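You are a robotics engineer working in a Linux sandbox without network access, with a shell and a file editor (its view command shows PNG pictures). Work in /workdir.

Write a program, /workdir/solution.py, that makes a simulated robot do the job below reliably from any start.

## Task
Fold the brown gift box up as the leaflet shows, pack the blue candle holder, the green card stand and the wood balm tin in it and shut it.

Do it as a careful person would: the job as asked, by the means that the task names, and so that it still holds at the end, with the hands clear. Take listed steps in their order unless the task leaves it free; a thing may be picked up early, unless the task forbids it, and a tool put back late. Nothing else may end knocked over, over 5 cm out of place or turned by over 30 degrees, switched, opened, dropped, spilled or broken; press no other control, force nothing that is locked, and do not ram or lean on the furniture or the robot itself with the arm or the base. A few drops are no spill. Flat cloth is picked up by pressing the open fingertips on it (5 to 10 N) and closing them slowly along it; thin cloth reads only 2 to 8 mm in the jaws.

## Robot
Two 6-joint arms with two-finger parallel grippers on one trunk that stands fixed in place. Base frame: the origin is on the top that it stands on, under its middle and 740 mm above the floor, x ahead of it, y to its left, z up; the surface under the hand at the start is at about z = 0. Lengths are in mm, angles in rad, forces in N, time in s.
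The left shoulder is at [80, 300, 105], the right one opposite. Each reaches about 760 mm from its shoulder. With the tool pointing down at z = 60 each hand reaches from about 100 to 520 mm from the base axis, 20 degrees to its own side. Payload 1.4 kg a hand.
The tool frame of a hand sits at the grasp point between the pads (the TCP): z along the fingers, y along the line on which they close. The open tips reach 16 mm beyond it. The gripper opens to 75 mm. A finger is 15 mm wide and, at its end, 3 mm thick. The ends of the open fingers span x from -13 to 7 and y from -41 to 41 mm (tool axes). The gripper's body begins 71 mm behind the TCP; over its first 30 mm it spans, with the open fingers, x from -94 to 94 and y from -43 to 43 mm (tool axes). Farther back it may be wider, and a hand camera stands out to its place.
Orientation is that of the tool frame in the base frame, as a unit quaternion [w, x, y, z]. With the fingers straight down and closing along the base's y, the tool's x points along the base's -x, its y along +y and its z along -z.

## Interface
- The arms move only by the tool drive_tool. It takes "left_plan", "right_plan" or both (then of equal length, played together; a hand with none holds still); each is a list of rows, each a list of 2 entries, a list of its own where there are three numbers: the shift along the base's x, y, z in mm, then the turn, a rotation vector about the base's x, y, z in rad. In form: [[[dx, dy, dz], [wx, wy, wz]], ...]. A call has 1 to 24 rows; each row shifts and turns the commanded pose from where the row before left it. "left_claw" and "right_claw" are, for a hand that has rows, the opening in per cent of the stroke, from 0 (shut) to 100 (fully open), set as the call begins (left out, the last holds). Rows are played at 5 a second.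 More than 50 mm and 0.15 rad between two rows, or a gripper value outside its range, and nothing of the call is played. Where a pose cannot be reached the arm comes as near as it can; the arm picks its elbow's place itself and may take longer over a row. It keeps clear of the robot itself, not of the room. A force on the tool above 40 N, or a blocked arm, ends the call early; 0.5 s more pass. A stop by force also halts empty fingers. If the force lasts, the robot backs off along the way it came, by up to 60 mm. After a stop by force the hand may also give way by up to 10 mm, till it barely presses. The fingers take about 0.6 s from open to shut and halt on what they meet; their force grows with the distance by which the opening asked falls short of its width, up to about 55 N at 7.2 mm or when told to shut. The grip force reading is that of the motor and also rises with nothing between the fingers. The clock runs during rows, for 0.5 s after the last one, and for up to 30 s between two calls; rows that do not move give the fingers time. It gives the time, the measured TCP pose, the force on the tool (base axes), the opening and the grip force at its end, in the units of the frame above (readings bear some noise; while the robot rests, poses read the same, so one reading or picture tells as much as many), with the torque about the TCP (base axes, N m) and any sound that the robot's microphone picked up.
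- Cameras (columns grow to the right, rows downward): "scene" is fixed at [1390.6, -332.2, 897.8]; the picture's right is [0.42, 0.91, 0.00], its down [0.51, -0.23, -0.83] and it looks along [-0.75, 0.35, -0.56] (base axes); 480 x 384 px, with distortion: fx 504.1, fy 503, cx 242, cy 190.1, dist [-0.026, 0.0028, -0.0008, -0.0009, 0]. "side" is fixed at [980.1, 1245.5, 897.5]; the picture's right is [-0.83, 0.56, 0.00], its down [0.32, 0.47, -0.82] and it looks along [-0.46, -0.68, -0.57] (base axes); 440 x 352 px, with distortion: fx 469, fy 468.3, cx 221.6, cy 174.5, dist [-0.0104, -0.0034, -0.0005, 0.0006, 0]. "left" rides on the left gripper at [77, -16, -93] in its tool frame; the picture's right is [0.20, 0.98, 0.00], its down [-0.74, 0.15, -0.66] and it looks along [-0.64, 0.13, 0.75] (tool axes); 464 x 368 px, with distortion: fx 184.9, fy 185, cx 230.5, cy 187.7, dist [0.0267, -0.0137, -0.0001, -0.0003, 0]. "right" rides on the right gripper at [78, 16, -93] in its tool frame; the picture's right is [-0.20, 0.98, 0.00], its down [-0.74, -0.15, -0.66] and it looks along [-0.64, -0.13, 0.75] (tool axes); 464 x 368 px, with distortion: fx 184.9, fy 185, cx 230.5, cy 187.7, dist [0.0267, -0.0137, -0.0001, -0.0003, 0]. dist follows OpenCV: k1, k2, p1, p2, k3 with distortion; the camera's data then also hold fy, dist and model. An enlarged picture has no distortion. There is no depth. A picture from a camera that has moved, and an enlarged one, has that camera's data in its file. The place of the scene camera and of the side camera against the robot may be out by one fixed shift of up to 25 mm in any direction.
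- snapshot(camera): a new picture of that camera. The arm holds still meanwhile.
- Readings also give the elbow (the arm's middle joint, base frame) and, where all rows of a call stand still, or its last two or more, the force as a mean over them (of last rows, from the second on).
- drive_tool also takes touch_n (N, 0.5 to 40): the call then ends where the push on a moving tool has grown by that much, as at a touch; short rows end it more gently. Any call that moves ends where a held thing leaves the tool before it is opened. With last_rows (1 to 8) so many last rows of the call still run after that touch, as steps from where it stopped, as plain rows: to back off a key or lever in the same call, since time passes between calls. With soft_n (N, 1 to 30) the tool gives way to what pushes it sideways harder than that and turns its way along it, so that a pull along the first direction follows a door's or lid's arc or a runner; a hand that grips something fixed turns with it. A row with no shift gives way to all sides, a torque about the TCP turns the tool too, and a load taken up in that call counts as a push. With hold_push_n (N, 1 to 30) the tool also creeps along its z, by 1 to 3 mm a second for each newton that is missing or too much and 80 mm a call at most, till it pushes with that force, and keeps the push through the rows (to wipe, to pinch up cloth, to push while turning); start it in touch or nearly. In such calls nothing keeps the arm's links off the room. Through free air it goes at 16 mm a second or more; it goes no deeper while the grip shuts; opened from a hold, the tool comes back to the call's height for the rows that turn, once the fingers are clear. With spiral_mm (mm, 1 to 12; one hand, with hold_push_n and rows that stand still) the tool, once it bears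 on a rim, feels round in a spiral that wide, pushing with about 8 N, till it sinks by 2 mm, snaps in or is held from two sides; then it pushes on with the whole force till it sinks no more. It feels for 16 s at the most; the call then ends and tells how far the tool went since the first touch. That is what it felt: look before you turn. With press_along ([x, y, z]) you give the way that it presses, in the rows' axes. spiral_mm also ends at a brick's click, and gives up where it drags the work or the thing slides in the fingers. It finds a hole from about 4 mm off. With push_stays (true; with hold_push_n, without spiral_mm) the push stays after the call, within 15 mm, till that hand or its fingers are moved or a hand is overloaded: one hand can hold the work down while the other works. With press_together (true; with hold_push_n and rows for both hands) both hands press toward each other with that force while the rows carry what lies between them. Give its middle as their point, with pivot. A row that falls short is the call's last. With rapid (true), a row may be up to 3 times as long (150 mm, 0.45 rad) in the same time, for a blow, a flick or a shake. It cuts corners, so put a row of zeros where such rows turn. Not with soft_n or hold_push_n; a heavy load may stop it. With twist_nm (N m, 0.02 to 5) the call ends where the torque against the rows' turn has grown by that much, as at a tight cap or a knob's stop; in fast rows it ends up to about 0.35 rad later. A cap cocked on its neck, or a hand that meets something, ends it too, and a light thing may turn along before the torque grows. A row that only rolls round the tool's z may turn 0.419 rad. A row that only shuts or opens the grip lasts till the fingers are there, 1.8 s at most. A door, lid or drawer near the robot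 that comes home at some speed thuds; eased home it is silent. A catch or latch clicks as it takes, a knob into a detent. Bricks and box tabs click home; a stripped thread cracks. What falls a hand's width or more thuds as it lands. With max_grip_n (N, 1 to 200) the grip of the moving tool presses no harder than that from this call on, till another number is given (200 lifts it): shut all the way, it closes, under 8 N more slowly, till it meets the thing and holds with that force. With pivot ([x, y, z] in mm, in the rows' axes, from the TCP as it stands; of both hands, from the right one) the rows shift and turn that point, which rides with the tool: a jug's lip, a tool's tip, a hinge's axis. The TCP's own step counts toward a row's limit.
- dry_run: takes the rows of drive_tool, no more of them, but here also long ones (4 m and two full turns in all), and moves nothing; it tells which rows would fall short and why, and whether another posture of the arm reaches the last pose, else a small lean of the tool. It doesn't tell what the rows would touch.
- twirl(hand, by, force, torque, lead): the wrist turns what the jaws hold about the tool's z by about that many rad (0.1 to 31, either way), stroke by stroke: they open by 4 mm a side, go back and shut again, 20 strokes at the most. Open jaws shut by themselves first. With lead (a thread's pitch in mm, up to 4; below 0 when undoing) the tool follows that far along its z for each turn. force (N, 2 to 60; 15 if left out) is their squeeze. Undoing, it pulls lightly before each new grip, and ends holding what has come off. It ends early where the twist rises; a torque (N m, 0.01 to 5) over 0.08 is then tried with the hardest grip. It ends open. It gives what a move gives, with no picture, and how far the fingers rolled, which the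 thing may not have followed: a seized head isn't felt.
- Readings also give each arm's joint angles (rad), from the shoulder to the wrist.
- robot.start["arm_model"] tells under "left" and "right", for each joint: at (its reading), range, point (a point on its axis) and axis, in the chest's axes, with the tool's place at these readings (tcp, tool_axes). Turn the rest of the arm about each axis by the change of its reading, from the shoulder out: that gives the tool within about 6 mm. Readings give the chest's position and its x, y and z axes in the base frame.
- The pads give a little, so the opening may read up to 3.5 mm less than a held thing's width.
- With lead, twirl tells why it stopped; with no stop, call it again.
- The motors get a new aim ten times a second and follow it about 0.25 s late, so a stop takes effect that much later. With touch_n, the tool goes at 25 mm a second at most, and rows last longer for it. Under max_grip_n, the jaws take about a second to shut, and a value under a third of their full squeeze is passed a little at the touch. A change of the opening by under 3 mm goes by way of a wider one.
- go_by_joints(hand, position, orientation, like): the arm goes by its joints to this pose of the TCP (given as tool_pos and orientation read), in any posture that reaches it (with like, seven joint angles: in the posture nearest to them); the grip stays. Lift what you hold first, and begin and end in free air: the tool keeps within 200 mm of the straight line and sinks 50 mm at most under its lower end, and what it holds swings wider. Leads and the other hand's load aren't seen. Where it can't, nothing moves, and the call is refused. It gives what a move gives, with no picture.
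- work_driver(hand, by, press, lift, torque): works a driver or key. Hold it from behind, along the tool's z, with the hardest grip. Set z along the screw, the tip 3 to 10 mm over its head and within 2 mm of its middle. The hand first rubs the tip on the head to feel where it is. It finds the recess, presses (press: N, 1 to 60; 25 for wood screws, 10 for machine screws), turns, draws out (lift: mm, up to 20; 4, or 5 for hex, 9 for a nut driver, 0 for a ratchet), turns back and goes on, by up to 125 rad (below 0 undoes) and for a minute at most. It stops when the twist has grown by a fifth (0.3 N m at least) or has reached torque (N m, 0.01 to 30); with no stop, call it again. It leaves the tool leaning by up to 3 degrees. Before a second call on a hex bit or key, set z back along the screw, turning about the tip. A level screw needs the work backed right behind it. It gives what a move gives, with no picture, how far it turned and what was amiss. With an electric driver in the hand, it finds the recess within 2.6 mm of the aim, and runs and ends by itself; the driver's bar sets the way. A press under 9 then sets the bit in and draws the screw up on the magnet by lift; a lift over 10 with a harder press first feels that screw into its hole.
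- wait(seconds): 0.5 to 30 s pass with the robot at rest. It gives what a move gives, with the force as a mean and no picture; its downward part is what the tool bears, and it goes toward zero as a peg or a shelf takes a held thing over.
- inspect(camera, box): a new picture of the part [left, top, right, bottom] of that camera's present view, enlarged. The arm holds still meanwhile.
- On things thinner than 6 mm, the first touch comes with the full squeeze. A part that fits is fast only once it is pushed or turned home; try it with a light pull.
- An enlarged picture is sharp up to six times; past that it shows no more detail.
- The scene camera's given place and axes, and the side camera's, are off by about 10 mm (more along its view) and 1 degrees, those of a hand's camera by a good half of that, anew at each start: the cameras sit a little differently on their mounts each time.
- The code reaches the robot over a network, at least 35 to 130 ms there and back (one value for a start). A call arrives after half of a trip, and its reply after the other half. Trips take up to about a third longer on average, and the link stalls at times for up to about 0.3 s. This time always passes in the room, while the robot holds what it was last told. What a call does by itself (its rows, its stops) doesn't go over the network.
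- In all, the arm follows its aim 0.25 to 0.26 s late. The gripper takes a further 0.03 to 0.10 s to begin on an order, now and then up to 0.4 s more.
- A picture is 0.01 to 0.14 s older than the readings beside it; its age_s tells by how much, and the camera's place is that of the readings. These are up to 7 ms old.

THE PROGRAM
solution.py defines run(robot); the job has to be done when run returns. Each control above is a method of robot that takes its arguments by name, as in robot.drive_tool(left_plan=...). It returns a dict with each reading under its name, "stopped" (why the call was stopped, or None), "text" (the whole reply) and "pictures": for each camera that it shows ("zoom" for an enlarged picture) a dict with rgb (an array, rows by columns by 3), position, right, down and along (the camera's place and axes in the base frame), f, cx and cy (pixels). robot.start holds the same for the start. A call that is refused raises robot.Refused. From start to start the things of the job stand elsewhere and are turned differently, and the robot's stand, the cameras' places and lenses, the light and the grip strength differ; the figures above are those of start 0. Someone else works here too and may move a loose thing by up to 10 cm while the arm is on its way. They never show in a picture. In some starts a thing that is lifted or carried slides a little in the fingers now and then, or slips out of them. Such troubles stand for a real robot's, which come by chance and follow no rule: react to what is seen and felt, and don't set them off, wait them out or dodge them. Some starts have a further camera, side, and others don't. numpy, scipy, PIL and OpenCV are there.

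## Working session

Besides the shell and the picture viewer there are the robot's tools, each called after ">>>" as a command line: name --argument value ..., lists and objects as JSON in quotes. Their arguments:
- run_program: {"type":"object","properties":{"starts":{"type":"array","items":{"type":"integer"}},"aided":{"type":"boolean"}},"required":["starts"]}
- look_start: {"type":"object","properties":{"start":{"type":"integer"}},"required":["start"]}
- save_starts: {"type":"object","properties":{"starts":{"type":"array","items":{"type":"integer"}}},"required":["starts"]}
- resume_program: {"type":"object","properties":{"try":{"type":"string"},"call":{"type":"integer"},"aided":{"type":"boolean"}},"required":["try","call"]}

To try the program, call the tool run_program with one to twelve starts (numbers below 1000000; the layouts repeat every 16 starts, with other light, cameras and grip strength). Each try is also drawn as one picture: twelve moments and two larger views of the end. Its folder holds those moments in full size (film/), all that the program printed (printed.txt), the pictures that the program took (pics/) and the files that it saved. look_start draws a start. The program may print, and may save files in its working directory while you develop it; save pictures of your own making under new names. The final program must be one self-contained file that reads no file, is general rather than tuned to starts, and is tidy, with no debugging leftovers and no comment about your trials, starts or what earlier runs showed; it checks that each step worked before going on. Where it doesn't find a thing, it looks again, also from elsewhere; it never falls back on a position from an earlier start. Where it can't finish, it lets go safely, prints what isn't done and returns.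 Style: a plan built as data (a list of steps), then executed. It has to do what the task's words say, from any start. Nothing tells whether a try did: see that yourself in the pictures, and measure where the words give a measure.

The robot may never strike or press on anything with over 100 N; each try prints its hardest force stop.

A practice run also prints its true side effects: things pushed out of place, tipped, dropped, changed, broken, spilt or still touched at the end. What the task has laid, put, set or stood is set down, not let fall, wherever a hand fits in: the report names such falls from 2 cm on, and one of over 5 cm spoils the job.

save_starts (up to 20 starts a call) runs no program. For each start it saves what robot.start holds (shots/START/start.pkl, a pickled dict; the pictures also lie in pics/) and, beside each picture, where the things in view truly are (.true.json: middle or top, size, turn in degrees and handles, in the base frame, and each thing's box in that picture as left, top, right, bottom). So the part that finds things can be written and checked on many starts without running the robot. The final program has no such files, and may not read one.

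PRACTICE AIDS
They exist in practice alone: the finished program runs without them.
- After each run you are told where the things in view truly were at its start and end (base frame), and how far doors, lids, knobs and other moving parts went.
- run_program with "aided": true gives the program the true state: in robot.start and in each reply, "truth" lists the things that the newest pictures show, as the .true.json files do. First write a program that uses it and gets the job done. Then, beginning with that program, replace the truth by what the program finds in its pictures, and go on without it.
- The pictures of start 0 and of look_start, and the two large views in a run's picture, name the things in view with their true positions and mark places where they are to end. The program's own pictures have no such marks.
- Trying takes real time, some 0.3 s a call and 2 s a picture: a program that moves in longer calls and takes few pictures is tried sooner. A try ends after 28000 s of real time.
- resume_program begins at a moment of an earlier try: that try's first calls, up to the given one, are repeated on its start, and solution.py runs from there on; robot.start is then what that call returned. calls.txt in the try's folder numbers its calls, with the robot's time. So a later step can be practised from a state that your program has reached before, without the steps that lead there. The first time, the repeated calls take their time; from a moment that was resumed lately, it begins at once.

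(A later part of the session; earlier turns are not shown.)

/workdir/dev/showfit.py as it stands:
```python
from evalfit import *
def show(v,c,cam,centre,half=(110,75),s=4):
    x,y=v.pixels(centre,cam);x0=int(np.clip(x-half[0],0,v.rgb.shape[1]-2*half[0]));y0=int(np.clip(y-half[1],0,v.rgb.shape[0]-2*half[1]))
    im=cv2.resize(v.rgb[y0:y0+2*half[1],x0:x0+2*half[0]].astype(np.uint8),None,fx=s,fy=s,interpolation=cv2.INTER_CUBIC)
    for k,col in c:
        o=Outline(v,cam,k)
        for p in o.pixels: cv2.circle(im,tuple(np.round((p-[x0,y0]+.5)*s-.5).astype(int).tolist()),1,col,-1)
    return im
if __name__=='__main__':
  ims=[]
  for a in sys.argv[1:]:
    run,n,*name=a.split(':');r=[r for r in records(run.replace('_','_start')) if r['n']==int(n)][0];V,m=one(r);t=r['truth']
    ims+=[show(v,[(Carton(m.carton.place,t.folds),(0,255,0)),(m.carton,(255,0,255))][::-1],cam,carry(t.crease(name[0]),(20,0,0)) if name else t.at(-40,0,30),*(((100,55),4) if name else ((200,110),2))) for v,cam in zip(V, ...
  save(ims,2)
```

>>> run_program --starts '[100,101,103,106,107,111]' --aided true

```text
start 100: the program ran to its end; ended at 1255 s after 784 calls; force stops 0; side effects: none; picture: runs/066_start100/film.png
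truly, at the start (base frame, mm): brown gift box middle [364.0, 279.0, 2.0], turned 102.0 degrees; blue candle holder middle [362.0, -19.0, 14.0], turned -93.0 degrees; brown gift box inside top [362.0, 279.0, 3.0], turned 102.0 degrees; green card stand middle [277.0, -14.0, 14.0], turned -93.0 degrees; wood balm tin middle [192.0, -10.0, 14.0], turned -93.0 degrees; folded green t-shirt middle [455.0, -245.0, 31.0], turned 91.0 degrees; folded green t-shirt middle [445.0, -249.0, 10.0], turned 89.0 degrees; brown gift box front wall middle [468.0, 301.0, 2.0], turned to -0.0 degrees (shut 90.0, open 0.0); brown gift box wall top middle [495.0, 306.0, 2.0], turned to -0.0 degrees (shut 90.0, open 0.0); brown gift box right side middle [341.0, 388.0, 2.0], turned to 0.0 degrees (shut 90.0, open 0.0); brown gift box right front ear middle [446.0, 410.0, 2.0], turned to -0.0 degrees (shut 90.0, open 0.0); brown gift box inner wall middle [522.0, 312.0, 2.0], turned to -0.0 degrees (shut 90.0, open 0.0); brown gift box left side middle [386.0, 170.0, 2.0], turned to 0.0 degrees (shut 90.0, open 0.0); brown gift box left front ear middle [491.0, 192.0, 2.0], turned to -0.0 degrees (shut 90.0, open 0.0); brown gift box back wall middle [260.0, 258.0, 2.0], turned to -0.0 degrees (shut 90.0, open 0.0); blue t-shirt middle [208.0, -283.0, 31.0], its own corners (two of the hem, then the upper outer ends) [[285.0, -276.0, 1.0], [213.0, -286.0, 1.0], [157.0, -182.0, 1.0], [262.0, -358.0, 1.0]], the middle of its top edge [123.0, -259.0, 5.0], 20% lying open
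truly, at the end (base frame, mm): brown gift box middle [290.0, 212.0, 2.0], turned -87.0 degrees; blue candle holder middle [261.0, 176.0, 13.0], turned -59.0 degrees; brown gift box inside top [292.0, 212.0, 3.0], turned -87.0 degrees; green card stand middle [291.0, 247.0, 13.0], turned 1.0 degrees; wood balm tin middle [330.0, 179.0, 13.0], turned -24.0 degrees; brown gift box lid middle [294.0, 212.0, 49.0], turned to 90.6 degrees (shut 90.0, open 0.0); brown gift box wall top middle [211.0, 209.0, 51.0], turned to 88.2 degrees (shut 90.0, open 0.0); brown gift box right lid wing middle [295.0, 135.0, 31.0], turned to 103.4 degrees (shut 90.0, open 0.0); brown gift box right side middle [294.0, 126.0, 26.0], turned to 89.3 degrees (shut 90.0, open 0.0); brown gift box back wall middle [371.0, 216.0, 26.0], turned to 90.5 degrees (shut 90.0, open 0.0); brown gift box lid flap middle [218.0, 209.0, 27.0], turned to 89.7 degrees (shut 90.0, open 0.0); brown gift box right back ear middle [371.0, 157.0, 26.0], turned to 90.0 degrees (shut 90.0, open 0.0); brown gift box inner wall middle [215.0, 209.0, 27.0], turned to 91.0 degrees (shut 90.0, open 0.0); blue t-shirt middle [208.0, -283.0, 31.0], its own corners (two of the hem, then the upper outer ends) [[285.0, -276.0, 1.0], [213.0, -286.0, 1.0], [157.0, -182.0, 1.0], [262.0, -358.0, 1.0]], the middle of its top edge [123.0, -259.0, 5.0], 20% lying open; brown gift box front wall middle [208.0, 209.0, 26.0], turned to 89.4 degrees (shut 90.0, open 0.0); brown gift box right front ear middle [214.0, 151.0, 26.0], turned to 89.6 degrees (shut 90.0, open 0.0)
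truly, parts that move: brown gift box front wall turns from 90 (shut) to 0 (open) degrees: -0 at the start, -2.3 to 91.7 on the way, 89.4 at the end; brown gift box wall top turns from 90 (shut) to 0 (open) degrees: -0 at the start, -0.2 to 97.6 on the way, 88.2 at the end; brown gift box right side turns from 90 (shut) to 0 (open) degrees: 0 at the start, 0 to 147.1 on the way, 89.3 at the end; brown gift box right front ear turns from 90 (shut) to 0 (open) degrees: -0 at the start, -20.2 to 160.4 on the way, 89.6 at the end; brown gift box inner wall turns from 90 (shut) to 0 (open) degrees: -0 at the start, -0.1 to 108.3 on the way, 91 at the end; brown gift box left side turns from 90 (shut) to 0 (open) degrees: 0 at the start, 0 to 145.8 on the way, 89.3 at the end; brown gift box left front ear turns from 90 (shut) to 0 (open) degrees: -0 at the start, -16.8 to 164.2 on the way, 89.6 at the end; brown gift box back wall turns from 90 (shut) to 0 (open) degrees: -0 at the start, -1.5 to 90.5 on the way, 90.5 at the end

start 101: the program ran to its end; ended at 727 s after 453 calls; force stops 0; side effects: none; picture: runs/066_start101/film.png
truly, at the start (base frame, mm): brown gift box middle [338.0, 247.0, 2.0], turned 113.0 degrees; blue candle holder middle [324.0, -17.0, 14.0], turned 84.0 degrees; brown gift box inside top [336.0, 246.0, 3.0], turned 113.0 degrees; green card stand middle [409.0, -26.0, 14.0], turned 84.0 degrees; wood balm tin middle [494.0, -34.0, 14.0], turned 84.0 degrees; folded green t-shirt middle [455.0, -245.0, 31.0], turned 91.0 degrees; brown gift box front wall middle [436.0, 288.0, 2.0], turned to -0.0 degrees (shut 90.0, open 0.0); folded green t-shirt middle [445.0, -249.0, 10.0], turned 89.0 degrees; brown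 gift box wall top middle [462.0, 299.0, 2.0], turned to -0.0 degrees (shut 90.0, open 0.0); brown gift box inner wall middle [487.0, 309.0, 2.0], turned to 0.0 degrees (shut 90.0, open 0.0); brown gift box right front ear middle [394.0, 391.0, 2.0], turned to -0.0 degrees (shut 90.0, open 0.0); brown gift box right side middle [295.0, 349.0, 2.0], turned to 0.0 degrees (shut 90.0, open 0.0); brown gift box left front ear middle [480.0, 186.0, 2.0], turned to -0.0 degrees (shut 90.0, open 0.0); brown gift box left side middle [381.0, 144.0, 2.0], turned to 0.0 degrees (shut 90.0, open 0.0); blue t-shirt middle [208.0, -283.0, 31.0], its own corners (two of the hem, then the upper outer ends) [[285.0, -276.0, 1.0], [213.0, -286.0, 1.0], [157.0, -182.0, 1.0], [262.0, -358.0, 1.0]], the middle of its top edge [123.0, -259.0, 5.0], 20% lying open; brown gift box back wall middle [240.0, 205.0, 2.0], turned to -0.0 degrees (shut 90.0, open 0.0)
truly, at the end (base frame, mm): brown gift box middle [381.0, 346.0, 2.0], turned -14.0 degrees; blue candle holder middle [324.0, -17.0, 14.0], turned 84.0 degrees; brown gift box inside top [382.0, 347.0, 3.0], turned -14.0 degrees; green card stand middle [409.0, -26.0, 14.0], turned 84.0 degrees; wood balm tin middle [494.0, -34.0, 14.0], turned 84.0 degrees; brown gift box left side middle [295.0, 367.0, 26.0], turned to 85.7 degrees (shut 90.0, open 0.0); brown gift box left front ear middle [304.0, 281.0, 28.0], turned to 84.5 degrees (shut 90.0, open 0.0); brown gift box left back ear middle [341.0, 439.0, 28.0], turned to 84.5 degrees (shut 90.0, open 0.0); folded green t-shirt middle [455.0, -245.0, 31.0], turned 91.0 degrees; brown gift box front wall middle [356.0, 242.0, 2.0], turned to 0.0 degrees (shut 90.0, open 0.0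); blue t-shirt middle [208.0, -283.0, 31.0], its own corners (two of the hem, then the upper outer ends) [[285.0, -276.0, 1.0], [213.0, -286.0, 1.0], [157.0, -182.0, 1.0], [262.0, -358.0, 1.0]], the middle of its top edge [123.0, -259.0, 5.0], 20% lying open; folded green t-shirt middle [445.0, -249.0, 10.0], turned 89.0 degrees; brown gift box right side middle [475.0, 322.0, 24.0], turned to 64.5 degrees (shut 90.0, open 0.0); brown gift box wall top middle [349.0, 215.0, 2.0], turned to -0.2 degrees (shut 90.0, open 0.0); brown gift box back wall middle [407.0, 449.0, 2.0], turned to -0.1 degrees (shut 90.0, open 0.0); brown gift box right front ear middle [450.0, 218.0, 23.0], turned to -1.0 degrees (shut 90.0, open 0.0)
truly, parts that move: brown gift box front wall turns from 90 (shut) to 0 (open) degrees: -0 at the start, -1.2 to 1.4 on the way, 0 at the end; brown gift box wall top turns from 90 (shut) to 0 (open) degrees: -0 at the start, -0.2 to 0.2 on the way, -0.2 at the end; brown gift box inner wall turns from 90 (shut) to 0 (open) degrees: 0 at the start, -0.1 to 0.8 on the way, 0.2 at the end; brown gift box right front ear turns from 90 (shut) to 0 (open) degrees: -0 at the start, -1.2 to 0.2 on the way, -1 at the end; brown gift box right side turns from 90 (shut) to 0 (open) degrees: 0 at the start, 0 to 113.6 on the way, 64.5 at the end; brown gift box left front ear turns from 90 (shut) to 0 (open) degrees: -0 at the start, -17.8 to 164 on the way, 84.5 at the end; brown gift box left side turns from 90 (shut) to 0 (open) degrees: 0 at the start, 0 to 146.3 on the way, 85.7 at the end; brown gift box back wall turns from 90 (shut) to 0 (open) degrees: -0 at the start, -1.2 to 0.3 on the way, -0.1 at the end

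start 103: the program ran to its end; ended at 767 s after 531 calls; force stops 2, the hardest at 42 N; side effects: none; picture: runs/066_start103/film.png
truly, at the start (base frame, mm): brown gift box middle [322.0, 235.0, 2.0], turned 97.0 degrees; blue candle holder middle [290.0, -27.0, 14.0], turned 91.0 degrees; brown gift box inside top [320.0, 234.0, 3.0], turned 97.0 degrees; green card stand middle [375.0, -25.0, 14.0], turned 91.0 degrees; wood balm tin middle [460.0, -24.0, 14.0], turned 91.0 degrees; folded green t-shirt middle [455.0, -245.0, 31.0], turned 91.0 degrees; folded green t-shirt middle [445.0, -249.0, 10.0], turned 89.0 degrees; brown gift box front wall middle [427.0, 248.0, 2.0], turned to -0.0 degrees (shut 90.0, open 0.0); brown gift box right front ear middle [414.0, 358.0, 2.0], turned to -0.0 degrees (shut 90.0, open 0.0); brown gift box wall top middle [455.0, 252.0, 2.0], turned to -0.0 degrees (shut 90.0, open 0.0); brown gift box inner wall middle [482.0, 255.0, 2.0], turned to 0.0 degrees (shut 90.0, open 0.0); brown gift box right side middle [308.0, 345.0, 2.0], turned to 0.0 degrees (shut 90.0, open 0.0); brown gift box left front ear middle [443.0, 138.0, 2.0], turned to -0.0 degrees (shut 90.0, open 0.0); blue t-shirt middle [208.0, -283.0, 31.0], its own corners (two of the hem, then the upper outer ends) [[285.0, -276.0, 1.0], [213.0, -286.0, 1.0], [157.0, -182.0, 1.0], [262.0, -358.0, 1.0]], the middle of its top edge [123.0, -259.0, 5.0], 20% lying open; brown gift box left side middle [336.0, 124.0, 2.0], turned to 0.0 degrees (shut 90.0, open 0.0); brown gift box back wall middle [217.0, 221.0, 2.0], turned to -0.0 degrees (shut 90.0, open 0.0)
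truly, at the end (base frame, mm): brown gift box middle [403.0, 287.0, 2.0], turned -19.0 degrees; blue candle holder middle [290.0, -27.0, 14.0], turned 91.0 degrees; brown gift box inside top [404.0, 288.0, 3.0], turned -19.0 degrees; green card stand middle [375.0, -25.0, 14.0], turned 91.0 degrees; wood balm tin middle [460.0, -24.0, 14.0], turned 91.0 degrees; brown gift box left side middle [318.0, 317.0, 26.0], turned to 79.3 degrees (shut 90.0, open 0.0); brown gift box left front ear middle [280.0, 216.0, 25.0], turned to -3.1 degrees (shut 90.0, open 0.0); blue t-shirt middle [208.0, -283.0, 31.0], its own corners (two of the hem, then the upper outer ends) [[285.0, -276.0, 1.0], [213.0, -286.0, 1.0], [157.0, -182.0, 1.0], [262.0, -358.0, 1.0]], the middle of its top edge [123.0, -259.0, 5.0], 20% lying open; brown gift box front wall middle [368.0, 186.0, 2.0], turned to -0.1 degrees (shut 90.0, open 0.0); brown gift box left back ear middle [351.0, 417.0, 25.0], turned to -3.1 degrees (shut 90.0, open 0.0); brown gift box right side middle [494.0, 255.0, 24.0], turned to 67.4 degrees (shut 90.0, open 0.0); folded green t-shirt middle [455.0, -245.0, 31.0], turned 91.0 degrees; brown gift box wall top middle [359.0, 160.0, 2.0], turned to -0.0 degrees (shut 90.0, open 0.0); brown gift box back wall middle [439.0, 387.0, 2.0], turned to 0.0 degrees (shut 90.0, open 0.0); folded green t-shirt middle [445.0, -249.0, 10.0], turned 89.0 degrees; brown gift box right front ear middle [458.0, 153.0, 24.0], turned to 0.2 degrees (shut 90.0, open 0.0)
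truly, parts that move: brown gift box front wall turns from 90 (shut) to 0 (open) degrees: -0 at the start, -0.1 to 0.9 on the way, -0.1 at the end; brown gift box right front ear turns from 90 (shut) to 0 (open) degrees: -0 at the start, -0 to 1 on the way, 0.2 at the end; brown gift box wall top turns from 90 (shut) to 0 (open) degrees: -0 at the start, -0.1 to -0 on the way, -0 at the end; brown gift box inner wall turns from 90 (shut) to 0 (open) degrees: 0 at the start, -0.1 to 0.1 on the way, 0.1 at the end; brown gift box right side turns from 90 (shut) to 0 (open) degrees: 0 at the start, 0 to 125.3 on the way, 67.4 at the end; brown gift box left front ear turns from 90 (shut) to 0 (open) degrees: -0 at the start, -12.3 to 0.3 on the way, -3.1 at the end; brown gift box left side turns from 90 (shut) to 0 (open) degrees: 0 at the start, 0 to 143.9 on the way, 79.3 at the end; brown gift box back wall turns from 90 (shut) to 0 (open) degrees: -0 at the start, -0.9 to 0.3 on the way, 0 at the end

start 106: the program ran to its end; ended at 1465 s after 924 calls; force stops 4, the hardest at 40 N; side effects: none; picture: runs/066_start106/film.png
truly, at the start (base frame, mm): brown gift box middle [354.0, 273.0, 2.0], turned 94.0 degrees; blue candle holder middle [254.0, -18.0, 14.0], turned 83.0 degrees; brown gift box inside top [352.0, 273.0, 3.0], turned 94.0 degrees; green card stand middle [338.0, -29.0, 14.0], turned 83.0 degrees; wood balm tin middle [422.0, -40.0, 14.0], turned 83.0 degrees; folded green t-shirt middle [455.0, -245.0, 31.0], turned 91.0 degrees; brown gift box front wall middle [460.0, 280.0, 2.0], turned to -0.0 degrees (shut 90.0, open 0.0); folded green t-shirt middle [445.0, -249.0, 10.0], turned 89.0 degrees; brown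 gift box wall top middle [488.0, 281.0, 2.0], turned to -0.0 degrees (shut 90.0, open 0.0); brown gift box right side middle [347.0, 384.0, 2.0], turned to 0.0 degrees (shut 90.0, open 0.0); brown gift box right front ear middle [454.0, 391.0, 2.0], turned to -0.0 degrees (shut 90.0, open 0.0); brown gift box inner wall middle [515.0, 283.0, 2.0], turned to 0.0 degrees (shut 90.0, open 0.0); brown gift box left side middle [361.0, 162.0, 2.0], turned to 0.0 degrees (shut 90.0, open 0.0); brown gift box left front ear middle [468.0, 169.0, 2.0], turned to -0.0 degrees (shut 90.0, open 0.0); brown gift box back wall middle [248.0, 266.0, 2.0], turned to -0.0 degrees (shut 90.0, open 0.0); brown gift box right back ear middle [241.0, 377.0, 2.0], turned to 0.0 degrees (shut 90.0, open 0.0)
truly, at the end (base frame, mm): brown gift box middle [294.0, 220.0, 2.0], turned -86.0 degrees; blue candle holder middle [269.0, 182.0, 13.0], turned 123.0 degrees; brown gift box inside top [296.0, 220.0, 3.0], turned -86.0 degrees; green card stand middle [293.0, 252.0, 13.0], turned -173.0 degrees; brown gift box lid middle [300.0, 221.0, 49.0], turned to 91.6 degrees (shut 90.0, open 0.0); brown gift box wall top middle [216.0, 215.0, 51.0], turned to 88.6 degrees (shut 90.0, open 0.0); brown gift box right lid wing middle [302.0, 143.0, 31.0], turned to 103.4 degrees (shut 90.0, open 0.0); brown gift box right side middle [300.0, 134.0, 26.0], turned to 89.3 degrees (shut 90.0, open 0.0); brown gift box back wall middle [376.0, 226.0, 26.0], turned to 89.2 degrees (shut 90.0, open 0.0); brown gift box right back ear middle [376.0, 166.0, 26.0], turned to 90.2 degrees (shut 90.0, open 0.0); brown gift box lid flap middle [224.0, 215.0, 28.0], turned to 88.4 degrees (shut 90.0,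 open 0.0); brown gift box inner wall middle [220.0, 215.0, 27.0], turned to 90.6 degrees (shut 90.0, open 0.0); folded green t-shirt middle [455.0, -245.0, 31.0], turned 91.0 degrees; brown gift box right front ear middle [220.0, 157.0, 26.0], turned to 89.6 degrees (shut 90.0, open 0.0); brown gift box front wall middle [213.0, 215.0, 26.0], turned to 89.4 degrees (shut 90.0, open 0.0); brown gift box left lid wing middle [291.0, 303.0, 30.0], turned to 87.8 degrees (shut 90.0, open 0.0)
truly, parts that move: brown gift box front wall turns from 90 (shut) to 0 (open) degrees: -0 at the start, -2.3 to 91.7 on the way, 89.4 at the end; brown gift box wall top turns from 90 (shut) to 0 (open) degrees: -0 at the start, -0.4 to 97.6 on the way, 88.6 at the end; brown gift box right side turns from 90 (shut) to 0 (open) degrees: 0 at the start, 0 to 147.7 on the way, 89.3 at the end; brown gift box right front ear turns from 90 (shut) to 0 (open) degrees: -0 at the start, -21.7 to 159.8 on the way, 89.6 at the end; brown gift box inner wall turns from 90 (shut) to 0 (open) degrees: 0 at the start, -0.1 to 108.3 on the way, 90.6 at the end; brown gift box left side turns from 90 (shut) to 0 (open) degrees: 0 at the start, -0.1 to 144.9 on the way, 89.3 at the end; brown gift box left front ear turns from 90 (shut) to 0 (open) degrees: -0 at the start, -13.9 to 163.7 on the way, 89.6 at the end; brown gift box back wall turns from 90 (shut) to 0 (open) degrees: -0 at the start, -1.5 to 90.6 on the way, 89.2 at the end

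start 107: the program ran to its end; ended at 1282 s after 815 calls; force stops 1, the hardest at 40 N; side effects: none; picture: runs/066_start107/film.png
truly, at the start (base frame, mm): brown gift box middle [450.0, 256.0, 2.0], turned 110.0 degrees; blue candle holder middle [275.0, -37.0, 14.0], turned 97.0 degrees; brown gift box inside top [449.0, 255.0, 3.0], turned 110.0 degrees; green card stand middle [360.0, -27.0, 14.0], turned 97.0 degrees; wood balm tin middle [444.0, -16.0, 14.0], turned 97.0 degrees; folded green t-shirt middle [455.0, -245.0, 31.0], turned 91.0 degrees; brown gift box right side middle [412.0, 360.0, 2.0], turned to 0.0 degrees (shut 90.0, open 0.0); folded green t-shirt middle [445.0, -249.0, 10.0], turned 89.0 degrees; brown gift box right back ear middle [313.0, 324.0, 2.0], turned to 0.0 degrees (shut 90.0, open 0.0); brown gift box back wall middle [350.0, 219.0, 2.0], turned to -0.0 degrees (shut 90.0, open 0.0); brown gift box front wall middle [550.0, 292.0, 2.0], turned to -0.0 degrees (shut 90.0, open 0.0); brown gift box right front ear middle [513.0, 397.0, 2.0], turned to -0.0 degrees (shut 90.0, open 0.0); brown gift box left side middle [488.0, 151.0, 2.0], turned to 0.0 degrees (shut 90.0, open 0.0); brown gift box wall top middle [576.0, 302.0, 2.0], turned to -0.0 degrees (shut 90.0, open 0.0); blue t-shirt middle [208.0, -283.0, 31.0], its own corners (two of the hem, then the upper outer ends) [[285.0, -276.0, 1.0], [213.0, -286.0, 1.0], [157.0, -182.0, 1.0], [262.0, -358.0, 1.0]], the middle of its top edge [123.0, -259.0, 5.0], 20% lying open; brown gift box right lid wing middle [218.0, 279.0, 2.0], turned to 0.0 degrees (shut 90.0, open 0.0)
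truly, at the end (base frame, mm): brown gift box middle [311.0, 188.0, 2.0], turned -102.0 degrees; blue candle holder middle [273.0, 159.0, 13.0], turned 172.0 degrees; brown gift box inside top [313.0, 188.0, 3.0], turned -102.0 degrees; green card stand middle [317.0, 223.0, 13.0], turned 170.0 degrees; wood balm tin middle [338.0, 150.0, 13.0], turned 127.0 degrees; brown gift box lid flap middle [262.0, 199.0, 130.0], turned to 72.6 degrees (shut 90.0, open 0.0); brown gift box lid middle [338.0, 182.0, 96.0], turned to 61.1 degrees (shut 90.0, open 0.0); brown gift box left lid wing middle [342.0, 266.0, 83.0], turned to 86.8 degrees (shut 90.0, open 0.0); folded green t-shirt middle [455.0, -245.0, 31.0], turned 91.0 degrees; blue t-shirt middle [208.0, -283.0, 31.0], its own corners (two of the hem, then the upper outer ends) [[285.0, -276.0, 1.0], [213.0, -286.0, 1.0], [157.0, -182.0, 1.0], [262.0, -358.0, 1.0]], the middle of its top edge [123.0, -259.0, 5.0], 20% lying open; brown gift box right lid wing middle [308.0, 110.0, 83.0], turned to 104.4 degrees (shut 90.0, open 0.0); folded green t-shirt middle [445.0, -249.0, 10.0], turned 89.0 degrees; brown gift box wall top middle [234.0, 205.0, 51.0], turned to 88.3 degrees (shut 90.0, open 0.0); brown gift box left side middle [329.0, 273.0, 26.0], turned to 89.1 degrees (shut 90.0, open 0.0); brown gift box left front ear middle [247.0, 261.0, 27.0], turned to 89.6 degrees (shut 90.0, open 0.0); brown gift box inner wall middle [238.0, 204.0, 27.0], turned to 90.9 degrees (shut 90.0, open 0.0)
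truly, parts that move: brown gift box right side turns from 90 (shut) to 0 (open) degrees: 0 at the start, 0 to 147.2 on the way, 89.6 at the end; brown gift box right back ear turns from 90 (shut) to 0 (open) degrees: 0 at the start, -20.5 to 172 on the way, 89.6 at the end; brown gift box back wall turns from 90 (shut) to 0 (open) degrees: -0 at the start, -1.5 to 90.5 on the way, 82 at the end; brown gift box front wall turns from 90 (shut) to 0 (open) degrees: -0 at the start, -1 to 91.5 on the way, 89.4 at the end; brown gift box right front ear turns from 90 (shut) to 0 (open) degrees: -0 at the start, -20.4 to 159.6 on the way, 89.6 at the end; brown gift box left side turns from 90 (shut) to 0 (open) degrees: 0 at the start, 0 to 145.8 on the way, 89.1 at the end; brown gift box wall top turns from 90 (shut) to 0 (open) degrees: -0 at the start, -0.2 to 97.7 on the way, 88.3 at the end; brown gift box right lid wing turns from 90 (shut) to 0 (open) degrees: 0 at the start, 0 to 172 on the way, 104.4 at the end

start 111: the program ran to its end; ended at 1298 s after 848 calls; force stops 2, the hardest at 43 N; side effects: none; picture: runs/066_start111/film.png
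truly, at the start (base frame, mm): brown gift box middle [369.0, 266.0, 2.0], turned 115.0 degrees; blue candle holder middle [273.0, -15.0, 14.0], turned 88.0 degrees; brown gift box inside top [367.0, 266.0, 3.0], turned 115.0 degrees; green card stand middle [358.0, -17.0, 14.0], turned 88.0 degrees; wood balm tin middle [443.0, -19.0, 14.0], turned 88.0 degrees; folded green t-shirt middle [455.0, -245.0, 31.0], turned 91.0 degrees; folded green t-shirt middle [445.0, -249.0, 10.0], turned 89.0 degrees; brown gift box front wall middle [465.0, 312.0, 2.0], turned to -0.0 degrees (shut 90.0, open 0.0); brown gift box wall top middle [490.0, 324.0, 2.0], turned to -0.0 degrees (shut 90.0, open 0.0); brown gift box right side middle [321.0, 367.0, 2.0], turned to 0.0 degrees (shut 90.0, open 0.0); brown gift box right front ear middle [419.0, 413.0, 2.0], turned to -0.0 degrees (shut 90.0, open 0.0); brown gift box inner wall middle [515.0, 335.0, 2.0], turned to 0.0 degrees (shut 90.0, open 0.0); brown gift box left side middle [416.0, 166.0, 2.0], turned to 0.0 degrees (shut 90.0, open 0.0); brown gift box left front ear middle [513.0, 212.0, 2.0], turned to -0.0 degrees (shut 90.0, open 0.0); brown gift box back wall middle [273.0, 221.0, 2.0], turned to -0.0 degrees (shut 90.0, open 0.0); blue t-shirt middle [208.0, -283.0, 31.0], its own corners (two of the hem, then the upper outer ends) [[285.0, -276.0, 1.0], [213.0, -286.0, 1.0], [157.0, -182.0, 1.0], [262.0, -358.0, 1.0]], the middle of its top edge [123.0, -259.0, 5.0], 20% lying open
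truly, at the end (base frame, mm): brown gift box middle [281.0, 211.0, 2.0], turned -89.0 degrees; brown gift box inside top [283.0, 211.0, 3.0], turned -89.0 degrees; green card stand middle [284.0, 245.0, 13.0], turned -179.0 degrees; wood balm tin middle [321.0, 177.0, 13.0], turned 129.0 degrees; brown gift box lid middle [286.0, 211.0, 49.0], turned to 90.8 degrees (shut 90.0, open 0.0); brown gift box wall top middle [203.0, 210.0, 51.0], turned to 89.2 degrees (shut 90.0, open 0.0); brown gift box right lid wing middle [284.0, 133.0, 30.0], turned to 103.4 degrees (shut 90.0, open 0.0); brown gift box right side middle [282.0, 124.0, 26.0], turned to 89.3 degrees (shut 90.0, open 0.0); brown gift box back wall middle [363.0, 212.0, 26.0], turned to 90.5 degrees (shut 90.0, open 0.0); brown gift box lid flap middle [210.0, 210.0, 27.0], turned to 89.5 degrees (shut 90.0, open 0.0); brown gift box right back ear middle [360.0, 152.0, 26.0], turned to 90.0 degrees (shut 90.0, open 0.0); brown gift box inner wall middle [207.0, 210.0, 27.0], turned to 90.0 degrees (shut 90.0, open 0.0); blue t-shirt middle [208.0, -283.0, 31.0], its own corners (two of the hem, then the upper outer ends) [[285.0, -276.0, 1.0], [213.0, -286.0, 1.0], [157.0, -182.0, 1.0], [262.0, -358.0, 1.0]], the middle of its top edge [123.0, -259.0, 5.0], 20% lying open; brown gift box front wall middle [199.0, 210.0, 26.0], turned to 89.4 degrees (shut 90.0, open 0.0); brown gift box left lid wing middle [282.0, 293.0, 30.0], turned to 87.8 degrees (shut 90.0, open 0.0); brown gift box right front ear middle [203.0, 152.0, 26.0], turned to 89.6 degrees (shut 90.0, open 0.0)
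truly, parts that move: brown gift box front wall turns from 90 (shut) to 0 (open) degrees: -0 at the start, -1.7 to 90.9 on the way, 89.4 at the end; brown gift box wall top turns from 90 (shut) to 0 (open) degrees: -0 at the start, -0.2 to 97.5 on the way, 89.2 at the end; brown gift box right side turns from 90 (shut) to 0 (open) degrees: 0 at the start, 0 to 147.9 on the way, 89.3 at the end; brown gift box right front ear turns from 90 (shut) to 0 (open) degrees: -0 at the start, -22.4 to 161.3 on the way, 89.6 at the end; brown gift box inner wall turns from 90 (shut) to 0 (open) degrees: 0 at the start, -0.1 to 108.5 on the way, 90 at the end; brown gift box left side turns from 90 (shut) to 0 (open) degrees: 0 at the start, 0 to 145 on the way, 89.3 at the end; brown gift box left front ear turns from 90 (shut) to 0 (open) degrees: -0 at the start, -17.3 to 164 on the way, 89.6 at the end; brown gift box back wall turns from 90 (shut) to 0 (open) degrees: -0 at the start, -1.3 to 90.5 on the way, 90.5 at the end
```

```bash
cd /workdir; cp dev/sol.py sol_066.py; cat > e <<'E'
#!/bin/bash
# only the exceptions of a run
cd /workdir; n=${1:-$(ls -d runs/* | tail -1 | cut -c6-8)}; for d in runs/${n}*; do echo "== $d steps: $(grep -oE '^[0-9]+ ' $d/out.txt | uniq -c | awk '{printf "%s ", $1>1?$2"x"$1:$2}')"; grep -E "^ |ERR|^[A-Zr]" $d/out.txt | grep -v "held thing left.*measured\|  > .*stopped" | sed -E 's/^([0-9]+) ([a-z]+) .* (n[0-9]+) t[0-9]+ c[0-9]+ /\1 \2 \3 /; s/stopped in row [0-9]+ //; s/the force on the tool passed its limit at//; s/\(the reading.*//; s/; *the tool backed.*//' | cut -c1-150; done; true
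E
chmod +x e; ./e
```

```text
== runs/066_start100 steps: 
19 raise n625 | 316 214 -172 back=21 ERR -1 -1 1 {'flap': -7}
20 pack n656 | 316 214 -172  ERR -0 -1 1 {'flap': -9}
21 pack n687 | 316 214 -172  ERR -0 -1 1 {'flap': -10}
22 pack n718 | 316 214 -172  ERR -0 -1 1 {'flap': -11}
  glance 734 0.67 271  ERR -1 -2 0 {'flap': -8}
  glance 747 0.67 360  ERR 0 -3 1 {'flap': -8}
  glance 752 0.54 309  ERR -0 -1 1 {'flap': -8}
  glance 761 0.60 277  ERR 2 -2 1 {'flap': -8}
23 shut n784 | 290 212 -177 back=90 flap=90 lid=91 w+=103 w-=88 ERR -1 -1 -0 {'flap': -16, 'w+': -7, 'w-': 21}
LEFT UNDONE shut the lid, wings and flap inside
real 1777 cpu 51
== runs/066_start101 steps: 
3 crease n187 | 371 323 -104 s+=67 ERR -1 1 -0 {'s+': 41}
4 stand n212 | 374 327 -105 be-=-7 fe-=-7 s-=85 ERR 0 2 0 {'s+': 53}
  > turn the second back ear in: the left hand missed the ear
6 turn n243 | 374 327 -105 s+=65 ERR -1 1 0 {'s+': 43}
  > turn the second back ear in: the left hand missed the ear
6 turn n268 | 376 331 -105  ERR -1 -1 0 {'s+': 39}
  > turn the second front ear in: the left hand missed the ear
7 turn n300 | 377 333 -105  ERR -1 0 0 {'s+': 45}
  > turn the second front ear in: the left hand missed the ear
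7 turn n325 | 380 338 -105  ERR -2 -0 0 {'s+': 45}
8 turn n350 | 380 342 -104 be-=84 ERR -1 1 -0 {'s+': 49}
9 turn n376 | 381 346 -104 fe-=84 ERR -1 -1 0 {'s+': 58}
  > roll the front wall over the ears: the left hand missed the wall
11 roll n407 | 381 346 -104  ERR -0 -1 0 {'s+': 51}
  > roll the front wall over the ears: the left hand missed the wall
11 roll n430 | 381 346 -104  ERR -0 -1 0 {'s+': 52}
  > roll the front wall over the ears: the left hand missed the wall
11 roll n453 | 381 346 -104  ERR -1 -1 0 {'s+': 51}
LEFT UNDONE roll the front wall over the ears
real 1038 cpu 33
== runs/066_start103 steps: 
  !! 158 crease:965 (left hand):  40 N 
3 crease n212 | 369 304 -102 s+=68 ERR -2 1 1 {'s+': 42}
  !! 226 press_side:1075 (left hand):  42 N 
4 stand n245 | 403 287 -109 be-=-3 fe-=-3 s-=79 ERR -2 2 -0 {'s+': 52}
  > stand the first side up: the left hand missed the wall
4 stand n267 | 403 287 -109  ERR -1 2 0 {'s+': 53}
  > turn the second back ear in: the left hand missed the wall
6 turn n289 | 403 287 -109  ERR -2 2 0 {'s+': 58}
  > turn the second back ear in: the left hand missed the wall
6 turn n311 | 403 287 -109  ERR -2 2 0 {'s+': 58}
  > turn the second front ear in: the left hand missed the wall
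7 turn n333 | 403 287 -109  ERR -2 1 0 {'s+': 57}
  > turn the second front ear in: the left hand missed the wall
7 turn n355 | 403 287 -109  ERR -2 -0 0 {'s+': 57}
  > turn the first back ear in: the left hand missed the wall
8 turn n377 | 403 287 -109  ERR -1 2 0 {'s+': 59}
  > turn the first back ear in: the left hand missed the wall
8 turn n399 | 403 287 -109  ERR -1 2 0 {'s+': 63}
  > turn the first front ear in: the left hand missed the wall
9 turn n421 | 403 287 -109  ERR 1 0 -0 {'s+': 59}
  > turn the first front ear in: the left hand missed the wall
9 turn n443 | 403 287 -109  ERR 1 0 -0 {'s+': 59}
  > right the first side: the left hand missed the wall
10 right n465 | 403 287 -109  ERR -1 3 0 {'s+': 55}
  > roll the front wall over the ears: the left hand missed the wall
11 roll n487 | 403 287 -109  ERR -2 1 0 {'s+': 53}
  > roll the front wall over the ears: the left hand missed the wall
11 roll n509 | 403 287 -109  ERR -1 1 0 {'s+': 53}
  > roll the front wall over the ears: the left hand missed the wall
11 roll n531 | 403 287 -109  ERR -1 1 0 {'s+': 53}
LEFT UNDONE roll the front wall over the ears
real 1003 cpu 34
== runs/066_start106 steps: 
  !! 174 crease:958 (left hand):  40 N 
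  !! 501 crease:958 (left hand):  40 N 
  !! 524 crease:958 (left hand):  40 N 
  !! 590 crease:958 (left hand):  40 N 
19 raise n734 | 328 216 -172 back=19 w-=69 ERR -2 -1 1 {'flap': -9}
20 pack n765 | 328 216 -172  ERR -1 -1 0 {'flap': -11}
21 pack n796 | 328 216 -172  ERR -1 -1 1 {'flap': -11}
22 pack n827 | 328 216 -172  ERR -1 -1 1 {'flap': -13}
22 pack n858 | 328 216 -172  ERR -1 0 0 {'flap': -12}
  glance 874 0.69 232  ERR 1 -2 0 {'flap': -10}
  glance 887 0.73 367  ERR -1 -2 1 {'flap': -10}
  glance 892 0.63 327  ERR -1 1 0 {'flap': -10}
  glance 901 0.63 227  ERR 1 -2 0 {'flap': -10}
23 shut n924 | 294 220 -176 back=89 be+=90 be-=90 flap=88 lid=92 w+=103 w-=88 ERR -1 -1 -0 {'flap': -15}
LEFT UNDONE shut the lid, wings and flap inside
real 2012 cpu 59
== runs/066_start107 steps: 
  !! 174 crease:958 (left hand):  40 N 
18 crease n595 | 241 221 -144 flap=23 w+=68 ERR -1 -1 -0 {'flap': 8}
19 raise n642 | 326 211 -171 back=19 ERR -2 -0 0 {'flap': -7}
20 pack n673 | 326 211 -171  ERR -1 -1 0 {'flap': -9}
21 pack n704 | 326 211 -171  ERR -1 -1 0 {'flap': -9}
22 pack n735 | 326 211 -171  ERR -1 -1 0 {'flap': -9}
  glance 751 0.64 256  ERR 2 -1 -0 {'flap': -8}
  glance 764 0.76 371  ERR -0 -1 1 {'flap': -8}
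  glance 769 0.61 313  ERR -1 0 0 {'flap': -8}
  glance 778 0.62 257  ERR -1 -1 0 {'flap': -8}
  !! 783 shut:1374 left hand : row 1 (row 1: the arm would meet the robot's body; s
  > shut the lid, wings and flap inside: left hand out of reach
  share 801 0.23 111  ERR 86 -16 2 {'back': 9, 'lid': 42, 'flap': -9, 'w+': 66}
  share 808 0.25 189  ERR 97 -19 6 {'back': -87, 'lid': -56, 'flap': -30, 'be-': -69, 'w-': -65}
  share 815 0.45 187  ERR 20 -4 -1 {'back': 14, 'lid': -9, 'flap': -15, 'w+': 66, 'be-': 16}
23 shut n815 | 311 188 168 back=82 be-=89 lid=61 w+=104 w-=87 ERR 20 -4 -1 {'back': 14, 'lid': -9, 'flap': -15, 'w+': 66, 'be-': 16}
LEFT UNDONE shut the lid, wings and flap inside
real 1813 cpu 92
== runs/066_start111 steps: 
  !! 203 press_side:1075 (left hand):  43 N 
5 stand n272 | 357 327 -101 be+=-10 fe+=-10 s+=88 ERR -1 -1 -1 {'fe+': 8}
  !! 520 crease:958 (left hand):  40 N 
19 raise n689 | 314 216 -172 back=18 ERR -2 -1 0 {'flap': -8}
20 pack n720 | 314 216 -172  ERR -1 -2 0 {'flap': -9}
21 pack n751 | 314 216 -172  ERR -1 -0 0 {'flap': -11}
22 pack n782 | 314 216 -172  ERR -1 -1 0 {'flap': -10}
  glance 798 0.64 217  ERR 3 -3 -0 {'flap': -7}
  glance 811 0.70 352  ERR -1 -3 -0 {'flap': -7}
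  glance 816 0.61 328  ERR -1 -2 -0 {'flap': -7}
  glance 825 0.62 232  ERR -0 -0 0 {'flap': -7}
23 shut n848 | 281 211 -179 back=90 flap=90 lid=91 w+=103 w-=88 ERR -2 -2 -1 {'flap': -17, 'w+': -10, 'w-': 20}
LEFT UNDONE shut the lid, wings and flap inside
real 1858 cpu 57awk: cmd. line:1: {printf "%s ", $1>1?$2"x"$1:$2}
awk: cmd. line:1:                    ^ syntax error
awk: cmd. line:1: {printf "%s ", $1>1?$2"x"$1:$2}
awk: cmd. line:1:                    ^ syntax error
awk: cmd. line:1: {printf "%s ", $1>1?$2"x"$1:$2}
awk: cmd. line:1:                    ^ syntax error
awk: cmd. line:1: {printf "%s ", $1>1?$2"x"$1:$2}
awk: cmd. line:1:                    ^ syntax error
awk: cmd. line:1: {printf "%s ", $1>1?$2"x"$1:$2}
awk: cmd. line:1:                    ^ syntax error
awk: cmd. line:1: {printf "%s ", $1>1?$2"x"$1:$2}
awk: cmd. line:1:                    ^ syntax error
```

```bash
cd /workdir; sed -i 's/\$1>1?\$2"x"\$1:\$2}/(\$1>1?\$2"x"\$1:\$2)}/' e
cd dev; python3 showfit.py '066_101:187' '066_103:212'
```

```text
(no output)
```

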